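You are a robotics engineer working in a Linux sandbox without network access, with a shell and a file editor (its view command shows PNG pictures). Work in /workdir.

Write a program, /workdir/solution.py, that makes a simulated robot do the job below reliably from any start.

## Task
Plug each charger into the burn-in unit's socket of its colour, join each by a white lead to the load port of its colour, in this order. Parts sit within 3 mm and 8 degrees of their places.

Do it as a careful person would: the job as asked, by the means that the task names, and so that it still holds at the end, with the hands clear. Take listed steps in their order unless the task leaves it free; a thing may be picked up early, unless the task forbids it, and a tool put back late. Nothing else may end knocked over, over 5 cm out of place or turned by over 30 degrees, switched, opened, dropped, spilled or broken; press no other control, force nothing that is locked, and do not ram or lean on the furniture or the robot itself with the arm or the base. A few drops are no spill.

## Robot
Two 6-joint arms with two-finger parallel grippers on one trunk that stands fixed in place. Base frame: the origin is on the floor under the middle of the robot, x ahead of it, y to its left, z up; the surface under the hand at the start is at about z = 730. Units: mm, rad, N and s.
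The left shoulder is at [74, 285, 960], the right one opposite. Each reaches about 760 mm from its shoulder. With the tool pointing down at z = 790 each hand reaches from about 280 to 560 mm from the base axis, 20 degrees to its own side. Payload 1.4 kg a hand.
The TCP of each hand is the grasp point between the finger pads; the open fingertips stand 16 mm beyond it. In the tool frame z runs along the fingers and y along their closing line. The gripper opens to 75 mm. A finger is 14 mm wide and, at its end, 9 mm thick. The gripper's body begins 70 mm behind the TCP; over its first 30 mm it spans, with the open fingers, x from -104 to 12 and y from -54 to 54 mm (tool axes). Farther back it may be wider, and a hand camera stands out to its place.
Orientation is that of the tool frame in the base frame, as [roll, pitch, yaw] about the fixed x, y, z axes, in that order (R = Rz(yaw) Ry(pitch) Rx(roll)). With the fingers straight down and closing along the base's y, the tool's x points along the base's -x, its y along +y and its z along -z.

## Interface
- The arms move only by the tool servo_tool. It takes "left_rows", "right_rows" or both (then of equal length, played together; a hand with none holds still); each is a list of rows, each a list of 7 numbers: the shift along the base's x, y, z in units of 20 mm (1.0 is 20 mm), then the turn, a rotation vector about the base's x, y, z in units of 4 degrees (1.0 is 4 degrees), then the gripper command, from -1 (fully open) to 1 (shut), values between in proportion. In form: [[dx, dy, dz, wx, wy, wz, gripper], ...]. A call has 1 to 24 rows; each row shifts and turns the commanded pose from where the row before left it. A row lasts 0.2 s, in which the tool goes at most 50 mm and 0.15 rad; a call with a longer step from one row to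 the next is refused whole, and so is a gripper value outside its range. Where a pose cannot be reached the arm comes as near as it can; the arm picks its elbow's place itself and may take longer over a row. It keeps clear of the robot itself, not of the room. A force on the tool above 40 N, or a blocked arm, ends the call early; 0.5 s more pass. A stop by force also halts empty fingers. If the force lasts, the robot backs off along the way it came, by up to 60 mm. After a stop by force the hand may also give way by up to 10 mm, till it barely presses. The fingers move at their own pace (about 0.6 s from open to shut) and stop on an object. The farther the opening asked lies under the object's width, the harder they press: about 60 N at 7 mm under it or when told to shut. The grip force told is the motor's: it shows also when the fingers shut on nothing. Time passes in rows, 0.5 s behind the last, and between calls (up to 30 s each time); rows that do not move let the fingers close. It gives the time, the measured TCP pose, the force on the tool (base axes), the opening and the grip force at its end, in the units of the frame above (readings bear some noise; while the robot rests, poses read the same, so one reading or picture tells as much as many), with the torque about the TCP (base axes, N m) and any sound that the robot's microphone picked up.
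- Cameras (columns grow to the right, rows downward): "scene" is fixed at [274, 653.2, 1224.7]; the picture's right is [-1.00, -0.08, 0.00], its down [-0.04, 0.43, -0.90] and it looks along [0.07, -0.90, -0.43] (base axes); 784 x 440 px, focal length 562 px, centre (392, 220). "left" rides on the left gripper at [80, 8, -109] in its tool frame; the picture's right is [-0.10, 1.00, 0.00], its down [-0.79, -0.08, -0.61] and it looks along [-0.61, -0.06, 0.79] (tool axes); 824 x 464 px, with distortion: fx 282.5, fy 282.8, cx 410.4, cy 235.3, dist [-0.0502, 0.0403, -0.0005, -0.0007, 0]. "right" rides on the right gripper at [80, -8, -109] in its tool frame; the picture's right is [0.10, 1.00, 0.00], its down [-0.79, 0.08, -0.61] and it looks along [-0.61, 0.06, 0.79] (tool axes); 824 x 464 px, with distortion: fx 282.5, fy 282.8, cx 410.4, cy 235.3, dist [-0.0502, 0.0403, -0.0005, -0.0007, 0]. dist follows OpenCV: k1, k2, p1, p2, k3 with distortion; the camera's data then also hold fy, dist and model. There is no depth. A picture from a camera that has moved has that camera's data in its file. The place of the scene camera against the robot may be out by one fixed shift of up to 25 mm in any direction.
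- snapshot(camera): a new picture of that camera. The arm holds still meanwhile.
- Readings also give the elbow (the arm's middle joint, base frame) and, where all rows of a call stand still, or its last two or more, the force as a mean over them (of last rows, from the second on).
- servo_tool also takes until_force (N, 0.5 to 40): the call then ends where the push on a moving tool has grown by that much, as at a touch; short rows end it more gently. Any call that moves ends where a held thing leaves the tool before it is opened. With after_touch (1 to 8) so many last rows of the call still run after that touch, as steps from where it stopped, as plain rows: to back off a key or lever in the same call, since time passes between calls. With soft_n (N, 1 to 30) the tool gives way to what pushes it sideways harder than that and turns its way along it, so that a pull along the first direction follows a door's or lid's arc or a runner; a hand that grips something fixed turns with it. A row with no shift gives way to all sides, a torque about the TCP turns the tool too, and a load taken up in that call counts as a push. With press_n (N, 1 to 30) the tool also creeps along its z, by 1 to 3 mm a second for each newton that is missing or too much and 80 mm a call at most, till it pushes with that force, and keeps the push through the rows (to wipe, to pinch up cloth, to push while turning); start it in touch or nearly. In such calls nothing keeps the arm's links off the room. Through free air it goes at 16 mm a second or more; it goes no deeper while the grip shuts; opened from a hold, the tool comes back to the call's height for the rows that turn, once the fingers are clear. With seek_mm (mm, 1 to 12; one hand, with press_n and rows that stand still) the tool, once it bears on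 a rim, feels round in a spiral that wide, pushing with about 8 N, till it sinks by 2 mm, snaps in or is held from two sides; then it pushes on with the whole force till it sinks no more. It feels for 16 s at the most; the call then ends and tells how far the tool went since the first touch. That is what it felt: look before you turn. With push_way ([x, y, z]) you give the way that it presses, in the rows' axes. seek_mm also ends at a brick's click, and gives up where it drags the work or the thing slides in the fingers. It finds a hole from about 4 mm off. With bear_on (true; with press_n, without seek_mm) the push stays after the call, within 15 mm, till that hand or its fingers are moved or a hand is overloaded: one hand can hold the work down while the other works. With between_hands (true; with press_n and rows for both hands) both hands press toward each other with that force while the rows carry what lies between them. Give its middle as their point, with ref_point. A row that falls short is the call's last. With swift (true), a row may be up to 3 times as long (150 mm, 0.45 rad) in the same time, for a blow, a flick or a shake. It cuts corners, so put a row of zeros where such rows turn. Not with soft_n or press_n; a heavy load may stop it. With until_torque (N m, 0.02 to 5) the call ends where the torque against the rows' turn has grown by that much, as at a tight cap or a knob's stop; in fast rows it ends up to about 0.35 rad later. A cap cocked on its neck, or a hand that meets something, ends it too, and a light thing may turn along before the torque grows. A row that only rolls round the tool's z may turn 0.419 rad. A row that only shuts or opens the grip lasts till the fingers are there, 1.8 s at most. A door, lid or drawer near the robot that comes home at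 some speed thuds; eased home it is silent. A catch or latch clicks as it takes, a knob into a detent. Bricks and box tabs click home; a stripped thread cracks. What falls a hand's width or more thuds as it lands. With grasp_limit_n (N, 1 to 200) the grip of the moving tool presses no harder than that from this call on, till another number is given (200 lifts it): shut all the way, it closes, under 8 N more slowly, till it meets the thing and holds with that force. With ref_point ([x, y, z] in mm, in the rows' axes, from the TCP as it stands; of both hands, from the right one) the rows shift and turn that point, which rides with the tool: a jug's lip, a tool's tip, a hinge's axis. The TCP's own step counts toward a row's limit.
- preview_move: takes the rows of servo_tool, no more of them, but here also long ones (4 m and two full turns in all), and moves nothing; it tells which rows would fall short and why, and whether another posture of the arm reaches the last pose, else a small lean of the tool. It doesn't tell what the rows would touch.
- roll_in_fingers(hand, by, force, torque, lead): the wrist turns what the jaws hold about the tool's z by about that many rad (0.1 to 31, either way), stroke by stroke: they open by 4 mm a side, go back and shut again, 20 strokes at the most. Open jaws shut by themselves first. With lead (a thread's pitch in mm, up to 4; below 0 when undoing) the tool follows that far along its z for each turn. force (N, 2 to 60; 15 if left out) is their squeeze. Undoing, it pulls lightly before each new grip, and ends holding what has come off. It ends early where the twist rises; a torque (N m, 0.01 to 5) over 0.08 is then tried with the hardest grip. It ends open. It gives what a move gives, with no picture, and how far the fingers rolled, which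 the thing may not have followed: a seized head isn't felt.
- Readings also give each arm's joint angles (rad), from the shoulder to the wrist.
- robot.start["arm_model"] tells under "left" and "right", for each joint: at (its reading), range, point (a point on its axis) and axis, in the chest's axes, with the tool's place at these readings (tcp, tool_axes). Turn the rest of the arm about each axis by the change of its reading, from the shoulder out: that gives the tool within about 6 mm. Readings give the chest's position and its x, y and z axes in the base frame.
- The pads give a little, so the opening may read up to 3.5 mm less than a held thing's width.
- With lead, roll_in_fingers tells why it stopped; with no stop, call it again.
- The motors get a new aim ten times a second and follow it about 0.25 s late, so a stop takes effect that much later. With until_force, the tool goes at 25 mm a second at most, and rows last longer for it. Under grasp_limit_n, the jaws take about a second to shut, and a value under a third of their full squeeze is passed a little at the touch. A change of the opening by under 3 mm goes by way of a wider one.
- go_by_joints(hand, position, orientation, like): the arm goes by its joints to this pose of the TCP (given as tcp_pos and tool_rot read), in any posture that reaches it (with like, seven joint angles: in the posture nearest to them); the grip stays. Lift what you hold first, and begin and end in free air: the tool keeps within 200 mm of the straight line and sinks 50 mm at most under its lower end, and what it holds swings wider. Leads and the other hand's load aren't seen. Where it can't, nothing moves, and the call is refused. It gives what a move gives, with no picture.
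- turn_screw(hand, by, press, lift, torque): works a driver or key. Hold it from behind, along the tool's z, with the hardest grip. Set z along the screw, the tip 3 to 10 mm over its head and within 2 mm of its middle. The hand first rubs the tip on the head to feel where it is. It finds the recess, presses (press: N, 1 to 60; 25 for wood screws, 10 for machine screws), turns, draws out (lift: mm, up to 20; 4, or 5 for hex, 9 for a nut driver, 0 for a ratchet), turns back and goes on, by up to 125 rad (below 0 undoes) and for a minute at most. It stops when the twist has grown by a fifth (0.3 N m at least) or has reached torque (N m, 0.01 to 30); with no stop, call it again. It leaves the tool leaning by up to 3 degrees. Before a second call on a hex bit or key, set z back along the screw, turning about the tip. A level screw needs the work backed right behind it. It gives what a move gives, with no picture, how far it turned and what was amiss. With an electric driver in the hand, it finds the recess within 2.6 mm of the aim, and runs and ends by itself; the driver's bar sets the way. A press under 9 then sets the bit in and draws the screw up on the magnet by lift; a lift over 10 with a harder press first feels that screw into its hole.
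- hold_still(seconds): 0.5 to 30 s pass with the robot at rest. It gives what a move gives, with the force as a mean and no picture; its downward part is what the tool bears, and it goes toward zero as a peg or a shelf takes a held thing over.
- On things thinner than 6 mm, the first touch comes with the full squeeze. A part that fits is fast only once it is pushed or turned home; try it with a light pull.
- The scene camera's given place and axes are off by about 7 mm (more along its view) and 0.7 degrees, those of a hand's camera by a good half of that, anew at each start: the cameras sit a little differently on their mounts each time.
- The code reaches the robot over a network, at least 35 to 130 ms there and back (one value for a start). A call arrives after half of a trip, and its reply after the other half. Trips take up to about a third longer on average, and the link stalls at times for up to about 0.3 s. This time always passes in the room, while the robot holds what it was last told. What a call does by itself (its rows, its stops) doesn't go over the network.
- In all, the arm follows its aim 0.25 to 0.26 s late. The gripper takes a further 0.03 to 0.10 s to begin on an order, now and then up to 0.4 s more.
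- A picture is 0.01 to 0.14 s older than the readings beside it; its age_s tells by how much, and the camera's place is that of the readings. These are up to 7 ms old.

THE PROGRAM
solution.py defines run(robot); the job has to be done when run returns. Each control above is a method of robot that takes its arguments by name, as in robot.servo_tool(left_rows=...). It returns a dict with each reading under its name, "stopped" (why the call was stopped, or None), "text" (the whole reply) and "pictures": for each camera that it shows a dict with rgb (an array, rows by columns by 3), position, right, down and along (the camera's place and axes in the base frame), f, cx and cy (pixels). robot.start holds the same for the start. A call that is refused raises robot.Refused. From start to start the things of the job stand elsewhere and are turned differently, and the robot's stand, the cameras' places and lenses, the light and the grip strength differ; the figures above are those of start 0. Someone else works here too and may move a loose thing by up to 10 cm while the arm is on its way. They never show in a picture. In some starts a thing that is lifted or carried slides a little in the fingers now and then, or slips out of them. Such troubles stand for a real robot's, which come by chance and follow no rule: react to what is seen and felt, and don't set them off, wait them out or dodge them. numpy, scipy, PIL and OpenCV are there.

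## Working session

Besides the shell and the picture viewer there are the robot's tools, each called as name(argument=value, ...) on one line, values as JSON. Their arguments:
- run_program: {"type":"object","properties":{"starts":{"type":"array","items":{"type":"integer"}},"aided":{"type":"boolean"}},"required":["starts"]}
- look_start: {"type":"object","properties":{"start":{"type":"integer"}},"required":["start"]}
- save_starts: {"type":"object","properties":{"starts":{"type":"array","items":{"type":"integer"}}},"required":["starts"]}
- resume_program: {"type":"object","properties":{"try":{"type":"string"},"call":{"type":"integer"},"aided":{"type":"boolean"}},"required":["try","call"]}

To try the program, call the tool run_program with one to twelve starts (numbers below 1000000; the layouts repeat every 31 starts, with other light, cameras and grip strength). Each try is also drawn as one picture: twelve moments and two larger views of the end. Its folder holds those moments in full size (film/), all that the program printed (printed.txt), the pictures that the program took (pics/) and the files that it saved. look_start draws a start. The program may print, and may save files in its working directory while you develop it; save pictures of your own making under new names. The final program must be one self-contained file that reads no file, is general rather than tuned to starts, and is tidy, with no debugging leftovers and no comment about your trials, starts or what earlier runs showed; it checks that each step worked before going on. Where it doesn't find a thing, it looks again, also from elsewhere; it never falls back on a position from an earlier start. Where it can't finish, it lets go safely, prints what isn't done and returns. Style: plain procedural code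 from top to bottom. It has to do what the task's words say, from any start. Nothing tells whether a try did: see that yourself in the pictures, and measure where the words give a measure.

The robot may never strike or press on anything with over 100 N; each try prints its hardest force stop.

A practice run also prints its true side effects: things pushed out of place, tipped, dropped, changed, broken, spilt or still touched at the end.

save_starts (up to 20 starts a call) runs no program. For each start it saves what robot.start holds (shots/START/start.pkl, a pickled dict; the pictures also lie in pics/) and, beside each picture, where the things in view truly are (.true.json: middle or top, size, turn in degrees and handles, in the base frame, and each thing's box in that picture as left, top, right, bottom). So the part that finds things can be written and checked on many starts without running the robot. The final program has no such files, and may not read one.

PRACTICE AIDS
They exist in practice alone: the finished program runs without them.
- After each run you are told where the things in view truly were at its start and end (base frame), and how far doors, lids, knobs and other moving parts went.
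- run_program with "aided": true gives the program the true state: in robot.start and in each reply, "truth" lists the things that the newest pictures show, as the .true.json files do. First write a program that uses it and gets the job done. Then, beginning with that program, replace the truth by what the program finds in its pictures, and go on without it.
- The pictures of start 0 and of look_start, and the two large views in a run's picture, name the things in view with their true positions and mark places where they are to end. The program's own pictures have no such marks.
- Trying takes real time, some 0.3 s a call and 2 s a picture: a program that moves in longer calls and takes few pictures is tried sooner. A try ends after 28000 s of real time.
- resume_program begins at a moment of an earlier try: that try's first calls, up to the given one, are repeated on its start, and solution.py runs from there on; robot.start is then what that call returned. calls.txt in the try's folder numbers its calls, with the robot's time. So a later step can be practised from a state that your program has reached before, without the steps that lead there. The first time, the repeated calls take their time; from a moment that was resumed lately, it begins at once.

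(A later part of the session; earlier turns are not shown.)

```bash
cd /workdir && cat dev/vis.py dev/find.py
```

```text
import cv2
import numpy as np
from scipy.optimize import linear_sum_assignment
from scipy.spatial.transform import Rotation

# ---------------------------------------------------------------- poses

def pose(shift=(0, 0, 0), turn=(0, 0, 0)):
    """A 4 x 4 pose from a shift (mm) and a rotation vector (degrees)."""
    T = np.eye(4)
    T[:3, :3] = Rotation.from_rotvec(np.array(turn, float), degrees=True).as_matrix()
    T[:3, 3] = shift
    return T


def inv(T):
    return np.linalg.inv(T)


def apply(T, points):
    return np.asarray(points, float) @ T[:3, :3].T + T[:3, 3]


def six(T):
    """Shift and rotation vector of a pose, as six numbers."""
    return np.r_[T[:3, 3], Rotation.from_matrix(T[:3, :3]).as_rotvec(degrees=True)]


def raised(T, height):
    return pose((0, 0, height)) @ T


def heading_of(T):
    return np.degrees(np.arctan2(T[1, 0], T[0, 0]))


def unit_length(v):
    return v / np.maximum(np.linalg.norm(v, axis=-1, keepdims=True), 1e-9)

# ---------------------------------------------------------------- pictures

def project(pic, points):
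    """Pixels of points given in the camera's frame."""
    z = np.maximum(points[..., 2], 5.0)
    x, y = np.clip(points[..., 0] / z, -3, 3), np.clip(points[..., 1] / z, -3, 3)
    k1, k2, p1, p2, k3 = pic["dist"]
    r2 = x * x + y * y
    radial = 1 + r2 * (k1 + r2 * (k2 + r2 * k3))
    u = x * radial + 2 * p1 * x * y + p2 * (r2 + 2 * x * x)
    v = y * radial + p1 * (r2 + 2 * y * y) + 2 * p2 * x * y
    return np.stack([pic["f"] * u + pic["cx"] - 0.5, pic["fy"] * v + pic["cy"] - 0.5], -1)


def rays(pic, pixels):
    """Directions of sight through pixels, in the camera's frame."""
    lens = np.array([[pic["f"], 0, pic["cx"] - 0.5], [0, pic["fy"], pic["cy"] - 0.5], [0, 0, 1]])
    flat = cv2.undistortPoints(np.array(pixels, float).reshape(-1, 1, 2), lens, np.array(pic["dist"], float))
    return np.c_[flat.reshape(-1, 2), np.ones(len(flat))]


def sample(image, pixels):
    """Values of an image at a two-dimensional array of pixels."""
    pixels = pixels.astype(np.float32)
    return cv2.remap(image, pixels[..., 0], pixels[..., 1], cv2.INTER_CUBIC, borderMode=cv2.BORDER_REPLICATE)


def in_view(pic, pixels):
    """Which pixels lie in the picture and aren't hidden by the hand."""
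    rows, columns = pic["clear"].shape
    u, v = np.moveaxis(np.clip(np.round(pixels), 0, (columns - 1, rows - 1)).astype(int), -1, 0)
    return pic["clear"][v, u]


def add_layers(pic):
    """Grey images in each of which one kind of surface stands out bright."""
    rgb = cv2.GaussianBlur(pic["rgb"].astype(np.float32), (0, 0), 0.6)
    r, g, b = cv2.split(rgb)
    low, high = np.minimum(np.minimum(r, g), b), np.maximum(np.maximum(r, g), b)
    mat = np.median(r[:150] / (g[:150] + 1))
    pic["light"] = np.median(high[:150]) + 1
    pic["on mat"] = (r < (mat + 1) / 2 * g) & (b < g)
    pic["layers"] = {"white": low, "off mat": 2 * np.maximum(r - mat * g, 0), "bright": high, "dark": -high,
                     "yellow": r - b, "orange": r - b, "pink": r - g, "purple": b - g, "blue": b - g}
    pic["clear"] = np.pad(np.ones(np.subtract(g.shape, 6), bool), 3)


def paint(image, pixels, value):
    cv2.fillConvexPoly(image, cv2.convexHull(np.round(pixels).astype(np.int32)), float(value))


def hide(pic, bodies):
    """Mark what convex bodies cover; their corners are in the camera's frame."""
    hidden = np.zeros(pic["clear"].shape, np.uint8)
    for corners in bodies:
        paint(hidden, project(pic, corners), 1)
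    pic["clear"] = pic["clear"] & (cv2.dilate(hidden, np.ones((3, 3))) == 0)


def hide_hand(pic, tool, opening):
    fingers = [(part + (0, opening / 2, 0)) * (1, side, 1) for part in (FINGERTIP, FINGER_ROOT) for side in (-1, 1)]
    hide(pic, [apply(tool, corners) for corners in fingers + [PALM]])

# ---------------------------------------------------------------- outlines

def rectangle(x, y, z, width, height, corner, step, hole=False):
    """Points on the straight sides of a rectangle across x, and their outward directions."""
    points, outward = [], []
    for side in (-1, 1):
        for length, along, out in ((width, (0, 1, 0), (0, 0, side * height / 2)), (height, (0, 0, 1), (0, side * width / 2, 0))):
            n = max(2, round((length - 2 * corner) / step))
            t = ((np.arange(n) + 0.5) / n - 0.5) * (length - 2 * corner)
            points.append(np.add((x, y, z), out) + np.outer(t, along))
            outward.append(np.tile(np.sign(out), (n, 1)))
    return np.vstack(points), np.vstack(outward) * (-1.0 if hole else 1.0)


def flat_edges(pic, T, points, outward):
    """Edges that are drawn on a face across x: their points and their outward directions in the picture."""
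    here = project(pic, apply(T, points))
    along = project(pic, apply(T, points + 0.1 * np.cross(outward, (1, 0, 0)))) - here
    out = project(pic, apply(T, points + 0.1 * outward)) - here
    normals = unit_length(along[:, ::-1] * (1, -1))
    return points, normals * np.sign(np.sum(normals * out, 1))[:, None]


def silhouette(pic, T, vertices, step=1.5):
    """The outline of a convex body: its points and their outward directions in the picture."""
    pixels = project(pic, apply(T, vertices))
    ring = cv2.convexHull(pixels.astype(np.float32), returnPoints=False).ravel()
    sides = np.roll(pixels[ring], -1, 0) - pixels[ring]
    lengths = np.linalg.norm(sides, axis=1)
    ends = np.cumsum(lengths)
    at = np.linspace(0, ends[-1], int(np.clip(ends[-1] / step, 12, 300)), endpoint=False)
    k = np.searchsorted(ends, at, side="right")
    rest = ((ends[k] - at) / lengths[k])[:, None]
    points = vertices[ring[k]] * rest + vertices[np.roll(ring, -1)[k]] * (1 - rest)
    return points, unit_length(sides[k][:, ::-1] * (1, -1))


def rounded_body(rings, width, height, corner):
    """Vertices of a body along x with a rounded cross-section; rings holds (x, inset)."""
    angles = np.radians(np.linspace(0, 90, 7 if corner > 4 else 4))
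    vertices = []
    for x, inset in rings:
        radius = max(corner - inset, 0.0)
        y = width / 2 - inset - radius + radius * np.cos(angles)
        z = height / 2 - inset - radius + radius * np.sin(angles)
        vertices += [np.c_[np.full(len(y), x), sy * y, sz * z] for sy in (-1, 1) for sz in (-1, 1)]
    return np.vstack(vertices)


def find_edges(pic, layer, pixels, normals, reach):
    """For each outline point: how far out the layer drops most steeply, and by how much per pixel."""
    steps = np.arange(-reach - 1, reach + 1.01, 0.5)
    profile = sample(pic["layers"][layer], pixels[:, None] + steps[:, None] * normals[:, None])
    drop = profile[:, :-2] - profile[:, 2:]
    peak = (drop[:, 1:-1] >= drop[:, :-2]) & (drop[:, 1:-1] > drop[:, 2:])
    steps = steps[2:-2]
    merit = drop[:, 1:-1] * peak * (1 - 0.5 * (steps / reach) ** 2)
    if layer in ("white", "off mat"):
        merit = merit / (profile[:, 4:] + 10)
    k = np.argmax(merit, axis=1)
    i = np.arange(len(k))
    before, top, after = drop[i, k], drop[i, k + 1], drop[i, k + 2]
    between = np.clip(0.5 * (before - after) / np.minimum(before - 2 * top + after, -1e-6), -1, 1)
    return steps[k] + 0.5 * between, top * peak[i, k] * in_view(pic, pixels)


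def fit(pic, outline, T, expected, spread, reaches=(4, 3, 2, 1.5)):
    """Refine the pose T of a thing in the camera's frame till its outline lies on the picture's edges.

    The thing is expected at a pose, give or take spread (mm and degrees, in its own axes).
    Returns the pose and the share of the outline that agrees with the picture.
    """
    nudges = [pose(v[:3], v[3:]) for v in 0.01 * np.eye(6)]
    spread = np.array(spread, float)
    for reach in reaches:
        points, normals, targets, weights, shown = [], [], [], [], 0
        for layer, X, N in outline(pic, T):
            if len(X):
                pixels = project(pic, apply(T, X))
                shift, drop = find_edges(pic, layer, pixels, N, reach)
                shown += in_view(pic, pixels).sum()
                points.append(X), normals.append(N), targets.append(pixels + shift[:, None] * N)
                weights.append(np.clip((drop - 2.5) / 6, 0, 1))
        X, N, target, weight = np.vstack(points), np.vstack(normals), np.vstack(targets), np.concatenate(weights)
        for scale in (reach / 2, reach / 4, max(reach / 6, 0.35)):
            pixels = project(pic, apply(T, X))
            miss = np.sum((target - pixels) * N, 1)
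            J = np.stack([np.sum((project(pic, apply(T @ d, X)) - pixels) * N, 1) / 0.01 for d in nudges], 1)
            w = weight / (1 + (miss / scale) ** 2) ** 2
            step = np.linalg.solve(J.T @ (J * w[:, None]) + np.diag(spread ** -2),
                                   J.T @ (w * miss) - six(inv(expected) @ T) / spread ** 2)
            T = T @ pose(step[:3], step[3:])
    return T, np.sum(weight * (np.abs(miss) < 0.7)) / max(shown, 30)


def best_of(fits):
    return max(fits, key=lambda result: result[1])

# ---------------------------------------------------------------- the things' shapes

BAY_PITCH = 104.0
LOAD_OFFSET = -48.1
PORT_HEIGHT = 26.7
UNIT_LEFT, UNIT_RIGHT, UNIT_TOP = 250, -290, 74.3
BAYS = [(2 - k) * BAY_PITCH for k in range(5)]
HUES = {"orange": 26, "yellow": 50, "blue": 218, "purple": 276, "pink": 342}
CHARGER_LENGTH = 44.1
PLUG_LENGTH = 25.0
SIZES = {"charger": (38.0, 20.0), "wide": (17.0, 11.0), "narrow": (13.0, 10.0)}
LENGTHS = {"charger": CHARGER_LENGTH, "wide": PLUG_LENGTH, "narrow": PLUG_LENGTH}
TIPS = {"charger": 16.0, "wide": 9.0, "narrow": 6.5}


def joined(pieces):
    return np.vstack([p[0] for p in pieces]), np.vstack([p[1] for p in pieces])


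PLATE_EDGES = joined([edge for y in BAYS for edge in (
    rectangle(0, y, PORT_HEIGHT, 46.4, 26.5, 4.5, 4), rectangle(0, y + LOAD_OFFSET, PORT_HEIGHT, 20.5, 16.2, 3, 3),
    rectangle(0, y - 6.35, PORT_HEIGHT, 2.7, 7.6, 1, 3, True), rectangle(0, y + 6.35, PORT_HEIGHT, 2.7, 7.6, 1, 3, True),
    rectangle(0, y + LOAD_OFFSET, PORT_HEIGHT, 9.65, 3.6, 1.2, 2, True))]
    + [(np.array([(0, y, UNIT_TOP) for y in range(-284, 250, 7)]), np.tile((0, 0, -1.0), (77, 1)))])
PANEL_EDGES = joined([rectangle(0, y - 18.1, PORT_HEIGHT + 4.15, 96.2, 52.0, 5, 6) for y in BAYS])
CHARGER_BODY = rounded_body([(0, 2), (-0.6, 0.6), (-2, 0), (3 - CHARGER_LENGTH, 0)], 39.1, 20.1, 10.05)
CHARGER_CAP = rounded_body([(3 - CHARGER_LENGTH, 1.3), (0.5 - CHARGER_LENGTH, 1.3), (-CHARGER_LENGTH, 1.8)], 39.1, 20.1, 10.05)
CHARGER_PORT = rectangle(-CHARGER_LENGTH, 0, 0, 13.0, 5.3, 0.7, 0.7, True)
PLUG_RINGS = [(0, 1.5), (-0.45, 0.45), (-1.5, 0), (1.5 - PLUG_LENGTH, 0), (0.45 - PLUG_LENGTH, 0.45), (-PLUG_LENGTH, 1.5)]
PLUG_BODIES = {kind: rounded_body(PLUG_RINGS, *SIZES[kind], 1.5) for kind in ("wide", "narrow")}
PLUG_TIPS = {"wide": rounded_body([(0, 0), (8.6, 0)], 11.8, 4.5, 0.3), "narrow": rounded_body([(0, 0), (6.4, 0)], 8.2, 2.5, 1.2)}
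PLUG_TAIL = rounded_body([(-PLUG_LENGTH, 0), (-PLUG_LENGTH - 10, 0.9)], 7, 7, 3.5)
FINGERTIP = np.array([(6.5, 0, 16), (6.5, 2.6, 16), (-6.5, 0, 16), (-6.5, 2.6, 16), (-21, 0, -8), (8.5, 0, -8), (8.5, 8, -8)])
FINGER_ROOT = np.array([(-21, 0, -8), (8.5, 0, -8), (8.5, 8, -8), (11, 22, -45), (13, 22, -72), (13, 0, -72), (-70, 0, -60)])
PALM = np.array([(x, y, z) for x, z in ((12, -70), (22, -115), (-20, -70)) for y in (-37, 37)])


def box_of(kind, margin=0.0):
    """The corners of a part's body, whose front is at x = 0."""
    y, z = np.divide(SIZES[kind], 2) + margin
    return np.array([(x, sy * y, sz * z) for x in (margin, -LENGTHS[kind] - margin) for sy in (-1, 1) for sz in (-1, 1)])


def without(pic, unit, parts):
    """The picture less what some parts cover; unit is the unit's pose in the camera's frame."""
    rest = dict(pic)
    hide(rest, [apply(unit @ part["pose"], box_of(part["kind"], 1.5)) for part in parts])
    return rest


def unit_outline(pic, T):
    return [("white", *flat_edges(pic, T, *PLATE_EDGES)), ("bright", *flat_edges(pic, T, *PANEL_EDGES))]


def charger_outline(colour):
    def outline(pic, T):
        X, N = silhouette(pic, T, CHARGER_BODY)
        body = X[:, 0] > 3.5 - CHARGER_LENGTH
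        if inv(T)[0, 3] > -CHARGER_LENGTH - 10:
            return [(colour, X, N)]
        Y, M = silhouette(pic, T, CHARGER_CAP)
        cap = Y[:, 0] < 0.6 - CHARGER_LENGTH
        return [(colour, X[body], N[body]), ("white", Y[cap], M[cap]), ("white", *flat_edges(pic, T, *CHARGER_PORT))]
    return outline


def plug_outline(kind, layer):
    def outline(pic, T):
        pieces = [silhouette(pic, T, body, 1.2) for body in (PLUG_BODIES[kind], PLUG_TIPS[kind], PLUG_TAIL)]
        pixels = [project(pic, apply(T, X)) for X, N in pieces]
        edges = []
        for k, (X, N) in enumerate(pieces):
            free = X[:, 0] > -PLUG_LENGTH - 8
            for j in {0, 1, 2} - {k}:
                outside = np.max(pixels[k] @ pieces[j][1].T - np.sum(pixels[j] * pieces[j][1], 1), axis=1)
                free &= outside > (1 if k else -0.7)
            edges.append((X[free], N[free]))
        return [(layer, *joined(edges))]
    return outline


def outline_of(thing, layer="white"):
    return charger_outline(thing["colour"]) if thing["kind"] == "charger" else plug_outline(thing["kind"], layer)


def finger_outline(opening):
    def outline(pic, T):
        edges = [silhouette(pic, T, (FINGERTIP + (0, opening / 2, 0)) * (1, side, 1), 0.7) for side in (-1, 1)]
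        return [("dark", X[X[:, 2] > -5], N[X[:, 2] > -5]) for X, N in edges]
    return outline


def slide_onto(pic, outline, T, span, rolls=(0,)):
    """Swing a pose about the camera, by up to span degrees, to where its outline meets the most edges."""
    swings = np.arange(-span, span + 0.1, 0.5)
    turns = np.array([(a, b, c) for a in swings for b in swings for c in rolls])
    score = -0.1 * np.sum(turns ** 2, 1)
    for layer, X, N in outline(pic, T):
        pixels = project(pic, apply(T, X))
        seen = in_view(pic, pixels)
        if seen.any():
            per_degree = np.array([project(pic, apply(pose(turn=axis) @ T, X[seen])) - pixels[seen] for axis in np.eye(3)])
            spots, image = pixels[seen] + np.tensordot(turns, per_degree, 1), pic["layers"][layer]
            score += np.clip(sample(image, spots - 1.6 * N[seen]) - sample(image, spots + 1.6 * N[seen]), -10, 20).sum(1)
    return pose(turn=turns[np.argmax(score)]) @ T


def told_camera(pic):
    """The camera's pose in the base frame, as the robot tells it."""
    T = pose(pic["position"])
    T[:3, :3] = Rotation.from_matrix(np.column_stack([pic["right"], pic["down"], pic["along"]])).as_matrix()
    return T


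def socket_plates(pic, facing):
    """Middles, in the camera's frame, of the pale plates that show two slots."""
    found = []
    for level in np.geomspace(30, 220, 14):
        contours, tree = cv2.findContours(np.uint8(pic["layers"]["white"] > level), cv2.RETR_CCOMP, cv2.CHAIN_APPROX_NONE)
        holes = np.bincount(tree[0][:, 3] + 1, minlength=len(contours) + 1)[1:] if contours else []
        for k in np.flatnonzero(np.equal(holes, 2)):
            sight = rays(pic, contours[k])
            hull = cv2.convexHull(np.float32(sight[:, :2]))
            area = cv2.contourArea(np.float32(sight[:, :2]))
            if area * pic["f"] ** 2 > 200 and area > 0.9 * cv2.contourArea(hull):
                m = cv2.moments(hull)
                ray = np.array([m["m10"] / m["m00"], m["m01"] / m["m00"], 1])
                place = ray * np.sqrt(1130 * abs(ray @ facing) / area)
                if all(np.linalg.norm(place - other) > 40 for other in found):
                    found.append(place)
    return found


def search_unit(pic):
    """The unit's pose in the camera's frame, found without knowing where it stands, and how well it fits."""
    ahead, left, up = told_camera(pic)[:3, :3]
    plates = sorted(socket_plates(pic, ahead), key=lambda p: -p @ left)
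    best = (None, 0.0)
    for k, first in enumerate(plates):
        for last in plates[k + 1:]:
            apart = np.linalg.norm(first - last) / BAY_PITCH
            bays = round(apart)
            y = unit_length(first - last)
            if not 1 <= bays <= 4 or abs(apart / bays - 1) > 0.12 or y @ left < 0.85:
                continue
            T = np.eye(4)
            x = unit_length(np.cross(y, up))
            T[:3, :3] = np.column_stack([x, y, np.cross(x, y)])
            for bay in BAYS[:5 - bays]:
                T[:3, 3] = first * bays / apart - T[:3, :3] @ (0, bay, PORT_HEIGHT)
                best = best_of([best, fit(pic, unit_outline, T, T, (30, 30, 30, 5, 5, 8), (5, 3, 2, 1.5))])
    return best

# ---------------------------------------------------------------- finding things on the table

MAP_CORNER = np.array([-380, -420])
MAP_POINTS = np.dstack(np.mgrid[0:380, 0:860]) + MAP_CORNER
MAP_X, MAP_Y = MAP_POINTS[..., 0], MAP_POINTS[..., 1]


def top_view(pic, image, height):
    """An image laid onto a level plane: one cell a millimetre, rows along the unit's x, columns along its y."""
    points = apply(inv(pic["camera"]), np.dstack([MAP_POINTS, np.full(MAP_X.shape, height)]))
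    pixels = project(pic, points)
    seen = in_view(pic, pixels) & (np.linalg.norm(points, axis=2) < np.minimum(2.2 * points[..., 2], 520))
    return sample(np.float32(image), pixels) * seen


def on_map(image, points):
    """Values of a map under points of the unit's frame."""
    cells = np.clip(np.round(points[..., :2] - MAP_CORNER), 0, np.subtract(MAP_X.shape, 1)).astype(int)
    return image[cells[..., 0], cells[..., 1]]


def paleness(pic):
    """From 0 on the mat to 1 on white things, whatever the light."""
    surround = cv2.medianBlur(np.uint8(pic["layers"]["bright"]), 61).astype(np.float32)
    return np.clip(pic["layers"]["white"] / np.clip(surround, 0.6 * pic["light"], 1.3 * pic["light"]) - 0.7, 0, 1)


def lying(kind, x, y, heading):
    return pose((x, y, SIZES[kind][1] / 2), (0, 0, heading))


def middle_of(thing):
    return apply(thing["pose"], (-LENGTHS[thing["kind"]] / 2, 0, 0))


def best_lying(pic, guesses):
    """Of several guesses at a lying thing, the one that fits the picture best, with its pose refined."""
    results = []
    for guess in guesses:
        length = LENGTHS[guess["kind"]]
        expected = inv(pic["camera"]) @ guess["pose"] @ pose((length / 2, 0, 0))
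        T, share = fit(pic, outline_of(guess, "off mat"), expected, expected, (15, 15, 0.7, 0.5, 0.5, 12), (6, 5, 4, 3, 2, 1.5))
        axis = project(pic, apply(T, np.linspace((-length - 20, 0, 0), (20, 0, 0), 20)))
        merit = share * (1 + in_view(pic, axis).mean()) / 2
        if guess["kind"] == "charger":  # Its white cap tells the back from the front.
            cap = project(pic, apply(T, np.linspace((1 - length, -8, 8.5), (1 - length, 8, 8.5), 9)))[None]
            low, high = (sample(pic["layers"][layer], cap) for layer in ("white", "bright"))
            merit += 0.5 * np.mean(np.clip((2 * low - high) / pic["light"], 0, 1) * in_view(pic, cap))
        results.append(dict(guess, pose=pic["camera"] @ T, share=share, merit=merit))
    return max(results, key=lambda thing: thing["merit"])


def plug_pattern(heading):
    """What a plug and the first of its cable look like from above, about the middle of its body."""
    x, y = np.moveaxis(np.dstack(np.mgrid[-36:37, -36:37]) @ pose(turn=(0, 0, heading))[:2, :2], 2, 0)
    y = np.abs(y)
    body, cable = (np.abs(x) < 12) & (y < 5.5), (x < -13) & (x > -32) & (y < 2.5)
    around = (np.abs(x) < 12) & (y > 12) & (y < 16) | (x < -19) & (x > -32) & (y > 6) & (y < 11) | (x > 26) & (x < 34) & (y < 6)
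    return np.float32(0.65 * body / body.sum() + 0.35 * cable / cable.sum() - 0.7 * around / around.sum())


def find_plugs(pic):
    """The plugs that lie in view."""
    pale = top_view(pic, paleness(pic), 7)
    matches = np.array([cv2.filter2D(pale, -1, plug_pattern(heading)) for heading in range(0, 360, 10)])
    best = matches.max(0)
    found = []
    for i, j in np.argwhere((best > 0.7) & (best == cv2.dilate(best, np.ones((13, 13)))) & (MAP_X < -12)):
        heading = 10 * np.argmax(matches[:, i, j])
        found.append(best_lying(pic, [{"kind": kind, "pose": lying(kind, *MAP_POINTS[i, j], heading)} for kind in PLUG_BODIES]))
    return found


def hue_offset(rgb, hue):
    hsv = cv2.cvtColor(np.float32(rgb), cv2.COLOR_RGB2HSV)
    return np.where(hsv[..., 1] > 0.2, np.abs((hsv[..., 0] - hue + 180) % 360 - 180), 180)


def find_chargers(pic, colour):
    """The chargers of a colour that lie in view."""
    patches = (top_view(pic, hue_offset(pic["rgb"], HUES[colour]) < 18, 14) > 0.5) & (MAP_X < -8) & (MAP_Y < UNIT_LEFT + 90)
    patches = cv2.morphologyEx(np.uint8(patches), cv2.MORPH_OPEN, np.ones((9, 9)))
    stats, middles = cv2.connectedComponentsWithStats(patches)[2:]
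    found = []
    for area, middle in zip(stats[1:, cv2.CC_STAT_AREA], middles[1:, ::-1] + MAP_CORNER):
        if 700 < area < 4000:
            found.append(best_lying(pic, [{"kind": "charger", "colour": colour, "pose": lying("charger", *middle, heading)}
                                          for heading in range(0, 360, 30)]))
            top = np.array([[(x, y, 10) for x in range(-34, -8, 4) for y in range(-9, 10, 3)]])
            pixels = project(pic, apply(inv(pic["camera"]) @ found[-1]["pose"], top))
            found[-1]["rgb"] = sample(pic["rgb"], pixels)[:, np.argsort(~in_view(pic, pixels)[0], kind="stable")[:25]]
    return found


def one_of_each(chargers, colours):
    """The chargers that best go with these colours, each given its colour."""
    offsets = np.reshape([np.median(hue_offset(thing["rgb"], HUES[colour])) for thing in chargers for colour in colours], (len(chargers), len(colours)))
    merits = np.reshape([thing["merit"] for thing in chargers], (-1, 1))
    pairs = zip(*linear_sum_assignment(np.minimum(offsets, 30) ** 2 - 500 * merits))
    return [dict(chargers[i], colour=colours[j]) for i, j in pairs if offsets[i, j] < 22]


def bay_colours(pic):
    """The colour of each bay's panel, from left to right."""
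    spots = np.array([[(0, y + across, up) for across in range(-60, 25, 3) for up in (39, 53)] for y in BAYS])
    pixels = project(pic, apply(inv(pic["camera"]), spots))
    rgb, seen = sample(pic["rgb"], pixels), in_view(pic, pixels)
    votes = np.array([np.sum((hue_offset(rgb, hue) < 16) & seen, 1) for hue in HUES.values()])
    return [list(HUES)[k] for k in linear_sum_assignment(votes.T, maximize=True)[1]]


def cable_tracks(pic, plug):
    """Where smooth white tracks of about a lead's length end that start at a plug: x, y, heading and cost."""
    pale = cv2.GaussianBlur(top_view(pic, paleness(pic), 2), (0, 0), 1)
    eye = pic["camera"][:3, 3]
    behind = apply(plug, [(-PLUG_LENGTH - 6, 0, 0), (-PLUG_LENGTH - 10, 0, 0)]) - eye
    first, second = (eye + behind * (2 - eye[2]) / behind[:, 2:])[:, :2]
    tracks = np.array([[*second, np.arctan2(*(second - first)[::-1]), 0]])
    bends = np.radians([-28, -14, -6, 0, 6, 14, 28])
    ends = []
    for length in range(0, 285, 3):
        bend = np.tile(bends, len(tracks))
        tracks = np.repeat(tracks, len(bends), 0)
        tracks[:, 2] += bend
        tracks[:, :2] += 3 * np.c_[np.cos(tracks[:, 2]), np.sin(tracks[:, 2])]
        tracks[:, 3] += 1 - np.minimum(on_map(pale, tracks) / 0.6, 1) + 4 * bend ** 2
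        tracks = tracks[np.argsort(tracks[:, 3])]
        distinct = np.unique(np.round(tracks[:, :3] / (2, 2, 0.2)), axis=0, return_index=True)[1]
        tracks = tracks[np.sort(distinct)[:800]]
        if length > 175:
            ends.append(tracks)
    return np.vstack(ends)


def lead_cost(tracks, plug):
    """How far the best of these tracks is from being a cable that runs into this lying plug."""
    apart = np.linalg.norm(tracks[:, :2] - apply(plug, (-PLUG_LENGTH - 10, 0, 0))[:2], axis=1)
    askew = 1 - np.cos(tracks[:, 2] - np.radians(heading_of(plug)))
    return np.min(tracks[:, 3] + np.maximum(apart - 3, 0) / 2 + 10 * askew)


def paint_thing(image, thing, margin, value):
    corners = apply(thing["pose"], box_of(thing["kind"], margin))
    paint(image, (corners[:, :2] - MAP_CORNER)[:, ::-1], value)


def height_map(table, leave_out):
    """How high things stand on the table, all but one."""
    heights = table["clutter"].copy()
    for thing in sorted(table["lying"] + table["plugged"], key=lambda thing: thing["pose"][2, 3]):
        if thing is not leave_out:
            top = thing["pose"][2, 3] + SIZES[thing["kind"]][1] / 2
            paint_thing(heights, thing, 1, top)
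            if thing["kind"] != "charger":
                paint(heights, (apply(thing["pose"], PLUG_TAIL)[:, :2] - MAP_CORNER)[:, ::-1], top - 2)
    return heights


def read_table(pics, colours, plugged):
    """What pictures from above show: the lying things, the bare mat and the height of whatever else is there."""
    found = []
    pics = [without(pic, inv(pic["camera"]), plugged) for pic in pics]
    for pic in pics:
        found += find_plugs(pic) + [thing for colour in colours for thing in find_chargers(pic, colour)]
    things = []
    for thing in sorted(found, key=lambda t: -t["merit"]):
        apart = [np.linalg.norm(middle_of(thing) - middle_of(other)) / SIZES[other["kind"]][0] for other in things]
        if thing["share"] > 0.4 and thing["merit"] > (0.8 if "colour" in thing else 0.55) and min(apart, default=1) > 0.75:
            things.append(thing)
    chargers = one_of_each([thing for thing in things if thing["kind"] == "charger"], colours)
    things = chargers + [thing for thing in things if thing["kind"] != "charger"]
    seen = np.any([top_view(pic, pic["clear"], 0) > 0.5 for pic in pics], 0)
    bare = np.any([cv2.erode(top_view(pic, pic["on mat"], 0), np.ones((5, 5))) > 0.5 for pic in pics], 0)
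    beside = (MAP_Y > UNIT_LEFT) | (MAP_Y < UNIT_RIGHT)
    bulky = cv2.morphologyEx(np.uint8(seen & ~bare & beside), cv2.MORPH_OPEN, np.ones((25, 25)))
    for thing in things:
        bulky[np.linalg.norm(MAP_POINTS - middle_of(thing)[:2], axis=2) < 40] = 0
    clutter = bulky * (30 + cv2.distanceTransform(bulky, cv2.DIST_L2, 3))
    clutter[-1, ~beside[-1]] = UNIT_TOP
    P_("  table", show({"pics": pics, "lying": things, "plugged": plugged, "bare": bare, "clutter": clutter}))  #D
    return {"pics": pics, "lying": things, "plugged": plugged, "bare": bare, "clutter": clutter}


def free_places(table, thing, near, least_x, keep_clear):
    """A few places with room for a thing and the fingers, best first, none before the sockets at keep_clear."""
    kind, bare = thing["kind"], np.uint8(table["bare"])
    paint_thing(bare, dict(thing, pose=thing["pose"] @ pose((TIPS[kind], 0, 0))), 6, 1)
    paint_thing(bare, thing, 9, 1)
    bare[height_map(table, thing) > 0] = 0
    cost = np.linalg.norm((MAP_POINTS - near) * (1.5, 1), axis=2) + np.linalg.norm(MAP_POINTS - thing["pose"][:2, 3], axis=2) / 4
    for aside, ahead, penalty in ((21, 12, 50), (14, 6, 100), (4, 2, np.inf)):
        left, behind = int(SIZES[kind][0] / 2 + aside), int(LENGTHS[kind] + 4)
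        kernel = np.ones((behind + int(TIPS[kind] + ahead), 2 * left))
        cost[cv2.erode(bare, kernel, anchor=(left, behind)) == 0] += penalty
    cost[(MAP_X < least_x) | (MAP_X > -28) | (MAP_Y > UNIT_LEFT - 22) | (MAP_Y < UNIT_RIGHT)] = np.inf
    for y in keep_clear:
        cost[(np.abs(MAP_Y - y) < 52) & (MAP_X > -105)] = np.inf
    places = []
    while len(places) < 6 and np.isfinite(cost.min()):
        places.append((cost.min(), MAP_POINTS.reshape(-1, 2)[np.argmin(cost)]))
        cost[np.linalg.norm(MAP_POINTS - places[-1][1], axis=2) < 35] = np.inf
    return places
```

```bash
cd /workdir && cat dev/ctl.py dev/rec.py
```

```text
# ---------------------------------------------------------------- arms

STIFFNESS = np.array([300, 300, 300, 300, 12, 12, 12]) * 1000.0
TRUNK_FRONT = 212.0


def tool_pose(shift, tilt, yaw=0.0):
    """The tool with its fingers down, leaning ahead by tilt."""
    return pose(shift, (0, 0, yaw)) @ pose(turn=(0, 180 - tilt, 0))


def take_readings(arm, reply):
    name = arm["name"]
    arm["read"] = pose(reply[name + "_tcp_pos"])
    arm["read"][:3, :3] = Rotation.from_euler("xyz", reply[name + "_tool_rot"]).as_matrix()
    arm["opening"] = reply[name + "_grip_width"]
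    arm["angles"] = np.array(reply[name + "_joint angles"])
    arm["heard"] += str(reply.get("heard", ""))
    arm["force"] = np.array(reply[name + "_contact_force"])  #D


def new_arm(robot, name, plugged):
    arm = {"robot": robot, "name": name, "side": 1 if name == "left" else -1, "plugged": plugged,
           "grip": -1.0, "fixes": [], "failed grasps": [], "heard": ""}
    take_readings(arm, robot.start)
    arm["aim"] = arm["read"]
    return arm


def row_between(arm, start, goal):
    return np.r_[(goal[:3, 3] - start[:3, 3]) / 20, six(goal @ inv(start))[3:] / 4, arm["grip"]]


def follow(arm, goals, step=30.0, **options):
    """Lead the command through poses in the base frame; False if the arm was stopped or fell short."""
    rows = []
    for goal in goals:
        row = row_between(arm, arm["aim"], goal)
        n = int(1 + max(np.linalg.norm(row[:3]) * 20 / step, np.linalg.norm(row[3:6]) * 4 / 6))
        rows += [[*(row[:6] / n).tolist(), arm["grip"]]] * n
        arm["aim"] = goal
    for k in range(0, len(rows), 24):
        reply = arm["robot"].servo_tool(**{arm["name"] + "_rows": rows[k:k + 24]}, **options)
        take_readings(arm, reply)
        if reply["stopped"] or "out of reach" in reply["text"]:
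            P_(arm["robot"].n, "   STOP", arm["name"], note(arm["robot"])[:200], arm["force"])  #D
            arm["aim"] = arm["read"]
            return False
    return True


def travel(arm, *goals, step=30.0):
    """Go from where the tool has got to through poses in the base frame, and come to rest at the last."""
    arm["aim"] = arm["read"]
    return follow(arm, goals + goals[-1:] * 2, step)


def set_opening(arm, opening, wait=True):
    arm["grip"] = float(np.clip(1 - opening / 37.5, -1, 1))
    if wait:
        follow(arm, [arm["aim"]] * 2)


def note_fix(arm, true):
    """Remember where the tool truly was at this reading, and from all such pairs how the unit is turned."""
    arm["fixes"].append((arm["read"], true))
    read, seen = (np.array([complex(*pair[k][:2, 3]) for pair in arm["fixes"]]) for k in (0, 1))
    by_sight = np.exp(1j * np.radians(six(true @ inv(arm["read"]))[5]))
    by_travel = np.vdot(read - read.mean(), seen - seen.mean())
    arm["heading"] = pose(turn=(0, 0, np.degrees(np.angle(by_travel + 3000 * by_sight))))[:3, :3]


def in_unit(arm):
    """Where the tool truly is in the unit's frame."""
    read, true = arm["fixes"][-1]
    result = pose(true[:3, 3] + arm["heading"] @ (arm["read"][:3, 3] - read[:3, 3]))
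    result[:3, :3] = true[:3, :3] @ read[:3, :3].T @ arm["read"][:3, :3]
    return result


def in_base(arm, T):
    """The reading at which the tool truly stands at a pose in the unit's frame."""
    read, true = arm["fixes"][-1]
    result = pose(read[:3, 3] + arm["heading"].T @ (T[:3, 3] - true[:3, 3]))
    result[:3, :3] = read[:3, :3] @ true[:3, :3].T @ T[:3, :3]
    return result


def go(arm, *goals, step=30.0):
    """Go through poses in the unit's frame and come to rest at the last."""
    return travel(arm, *[in_base(arm, goal) for goal in goals], step=step)


def in_reach(arm, *goals):
    """Whether the arm gets through poses in the unit's frame, with some way to spare about the last."""
    park(arm["other"])
    last = goals[-1]
    spare = [pose((x, y, 0)) @ pose(last[:3, 3], (0, 0, turn)) @ pose(-last[:3, 3]) @ last
             for x, y, turn in ((10, -10 * arm["side"], 6), (-8, 0, -6))]
    poses = [arm["read"]] + [in_base(arm, goal) for goal in [*goals, *spare]]
    if any((T @ arm["mount"])[0, 3] < TRUNK_FRONT for T in poses[1:-2]):
        return False
    rows = [row_between(arm, a, b).tolist() for a, b in zip(poses, poses[1:])]
    try:
        return "every row is in reach" in arm["robot"].preview_move(**{arm["name"] + "_rows": rows})["text"]
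    except arm["robot"].Refused:
        return False


def rise(arm):
    """Draw the hand up, clear of all that is on the table."""
    height = in_unit(arm)[2, 3] if arm["fixes"] else np.inf
    if height < 90:
        go(arm, raised(in_unit(arm), 95 - height))


def park(arm):
    goal = tool_pose((300, 330 * arm["side"], 970), 0)
    for _ in range(3):
        if np.linalg.norm(arm["read"][:3, 3] - goal[:3, 3]) > 25:
            rise(arm)
            travel(arm, goal)


def touch_down(arm, goal):
    """Lower the hand to a pose in the unit's frame, the last of the way slowly, till it meets the table."""
    arm["aim"], goal = arm["read"], in_base(arm, goal)
    heights = np.r_[np.linspace(max(arm["read"][2, 3] - goal[2, 3], 5), 5, 5), np.arange(4.4, -6.5, -0.6)]
    follow(arm, [raised(goal, height) for height in heights], until_force=6)


def chain(arm, angles):
    """The tool's pose at these joint angles, and each joint's axis with a point on it."""
    model = arm["robot"].start["arm_model"][arm["name"]]
    T, axes, points = np.eye(4), [], []
    for angle, at, point, axis in zip(angles, model["at"], model["point"], model["axis"]):
        axes.append(T[:3, :3] @ axis)
        points.append(apply(T, point))
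        T = T @ pose(point, np.degrees(angle - at) * np.array(axis)) @ pose(-np.array(point))
    tool = pose(model["tcp"])
    tool[:3, :3] = np.transpose(model["tool_axes"])
    return T @ tool, np.array(axes), np.array(points)


def wound_up(arm, force, tip):
    """How far the command must lead the tool, in tool axes, for its soft joints to push with a force at a tip."""
    tool, axes, points = chain(arm, arm["angles"])
    torques = np.cross(axes, apply(tool, tip) - points) @ force
    torques[2] = 0
    return inv(tool) @ chain(arm, arm["angles"] + torques / STIFFNESS)[0]

# ---------------------------------------------------------------- looking

def photo(arm):
    pic = dict(arm["robot"].snapshot(camera=arm["name"])["pictures"][arm["name"]])
    add_layers(pic)
    return pic


def look(arm):
    """A picture, with the camera's pose in the unit's frame as the unit's face shows it."""
    pic = photo(arm)
    hide_hand(pic, inv(arm["mount"]), arm["opening"])
    camera = in_unit(arm) @ arm["mount"]
    spread = (15, 15, 15, 2, 2 if camera[2, 3] > 75 else 0.05, 2)  # From low down the face hardly shows the pitch.
    searches = [((0, 0, 0), 1.5, (0,))] + [(shift, 5, range(-4, 5)) for shift in [(0, 0, 0), *10 * np.eye(3), *-10 * np.eye(3)]]
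    T, share = None, 0
    for shift, span, rolls in searches:
        if share < 0.7:
            start = slide_onto(pic, unit_outline, inv(pose(shift) @ camera), span, rolls)
            face = without(pic, start, arm["plugged"].values())
            T, share = best_of([fit(face, unit_outline, start, inv(camera), spread, (6, 4, 4, 3, 3, 2, 1.5)), (T, share)])
    pic["fixed"] = share > 0.55
    if pic["fixed"]:
        note_fix(arm, inv(T) @ inv(arm["mount"]))
    pic["camera"] = in_unit(arm) @ arm["mount"]
    pic["note"] = "U%.2f %.1f" % (share, np.linalg.norm(inv(T)[:3, 3] - camera[:3, 3]))  #D
    return pic


def get_bearings(arm):
    """Find the unit, and where the camera truly sits on the hand; gives the picture, or None without the unit."""
    y, yaw = (40, -15) if arm["name"] == "left" else (-190, 0)
    for x, aside, z in ((380, 0, 890), (350, -60, 920), (400, 50, 880), (330, 0, 960)):
        travel(arm, tool_pose((x, y + aside, z), 50, yaw))
        pic = photo(arm)
        told = inv(told_camera(pic)) @ arm["read"]
        outline = finger_outline(arm["opening"])
        T, fingers = fit(pic, outline, slide_onto(pic, outline, told, 5), told, (8, 8, 8, 0.3, 0.3, 0.3), (4, 3, 2, 1.5))
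        unit, share = search_unit(pic)
        P_("bearings %.2f %.2f" % (fingers, share), six(inv(T)))  #D
        if share > 0.75 and fingers > 0.35:
            arm["mount"], pic["camera"] = inv(T), inv(unit)
            note_fix(arm, inv(unit) @ T)
            return pic
    return None


def survey(arms, thorough):
    """Pictures of the table from above by the right hand's camera, from more places if thorough."""
    arm = arms["right"]
    park(arms["left"])
    rise(arm)
    set_opening(arm, 0, wait=False)
    places = [(330, 190, 860), (300, 90, 890), (330, 0, 860), (300, -110, 890), (330, -220, 860)]
    pics = []
    for x, y, z in places if thorough else places[1::2]:
        goal = tool_pose((x, in_base(arm, pose((-260, y, 150)))[1, 3], z), 10)
        if travel(arm, goal) or travel(arm, goal):
            pics.append(look(arm))
    P_(arm["robot"].n, "t=%d SURVEY" % arm["robot"].t, [p["note"] for p in pics])  #D
    return [pic for pic in pics if pic["fixed"]] or [look(arm)]

import pickle, time, os, traceback
np.set_printoptions(precision=1, suppress=True, linewidth=250)
class Rec:
    def __init__(s,robot):
        s.robot=robot; s.start=robot.start; s.Refused=robot.Refused; s.log=[]; s.n=0; s.t=0; s.moved=None; s.last=robot.start
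    def __getattr__(s,name):
        f=getattr(s.robot,name)
        def call(**k):
            r=f(**k); s.n+=1; s.last=r; s.t=r.get('time_s',s.t); s.moved=r if name=='servo_tool' else s.moved
            s.log.append((name,k,{a:(b if a!='pictures' else {c:{x:y for x,y in p.items() if x!='rgb'} for c,p in b.items()}) for a,b in r.items()}))
            if s.n>LIMIT[0]: raise SystemError('call limit')
            return r
        return call
LIMIT=[1100]
def save_state(name,rb,**k):
    arms=k['arms']; k['arms']={h:{x:y for x,y in a.items() if x not in('robot','other')} for h,a in arms.items()}
    pickle.dump(k,open(name+'.pkl','wb')); P_('STATE',name,'call',rb.n)
def load_state(f,rb):
    k=pickle.load(open(f,'rb'))
    for a in k['arms'].values(): a['robot']=rb
    A=k['arms']; A['left']['other'],A['right']['other']=A['right'],A['left']
    return k
work=run
def run(robot):
    rb=Rec(robot)
    try: work(rb)
    except Exception: P_(traceback.format_exc()); print('EXC')
    finally: pickle.dump((dict(rb.start,pictures=None),rb.log),open('log.pkl','wb')); P_('END',rb.n,rb.t)
LOG=[]
def P_(*a):
    if not LOG: LOG.append(open('out.txt','w'))
    print(*a,file=LOG[0],flush=True)
def note(rb):
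    return ' | '.join(l for l in rb.moved['text'].split('\n') if not l.startswith(('left_','right_','chest','right joints','left joints','time_s')))
NT=[0]
def show(table):
    NT[0]+=1
    pickle.dump(dict(table,pics=[{k:v for k,v in p.items() if k not in('layers','on mat')} for p in table['pics']],clutter=np.uint8(np.minimum(table['clutter'],255))),open('table%02d.pkl'%NT[0],'wb'))
    return '#%d '%NT[0]+' '.join('%s(%d,%d,%d)%d'%(t.get('colour',t['kind'])[:2],*t['pose'][:2,3],heading_of(t['pose']),100*t['share']) for t in sorted(table['lying'],key=lambda t:(t['kind']!='charger',-t['pose'][1,3])))
def truth_near(arm,T):
    ts=[t for t in arm['robot'].last.get('truth',[]) if 'lead' not in t['name']]
    if not ts: return ''
    p=in_base(arm,T@pose((-12,0,0)))[:3,3]; t=min(ts,key=lambda t:np.linalg.norm(t['centre']-p))
    return '%s%s y%s t%s'%(t['name'][:2],[int(v) for v in t['centre']],t.get('yaw',0)+90,t.get('tilt')) if np.linalg.norm(t['centre']-p)<45 else ''
```

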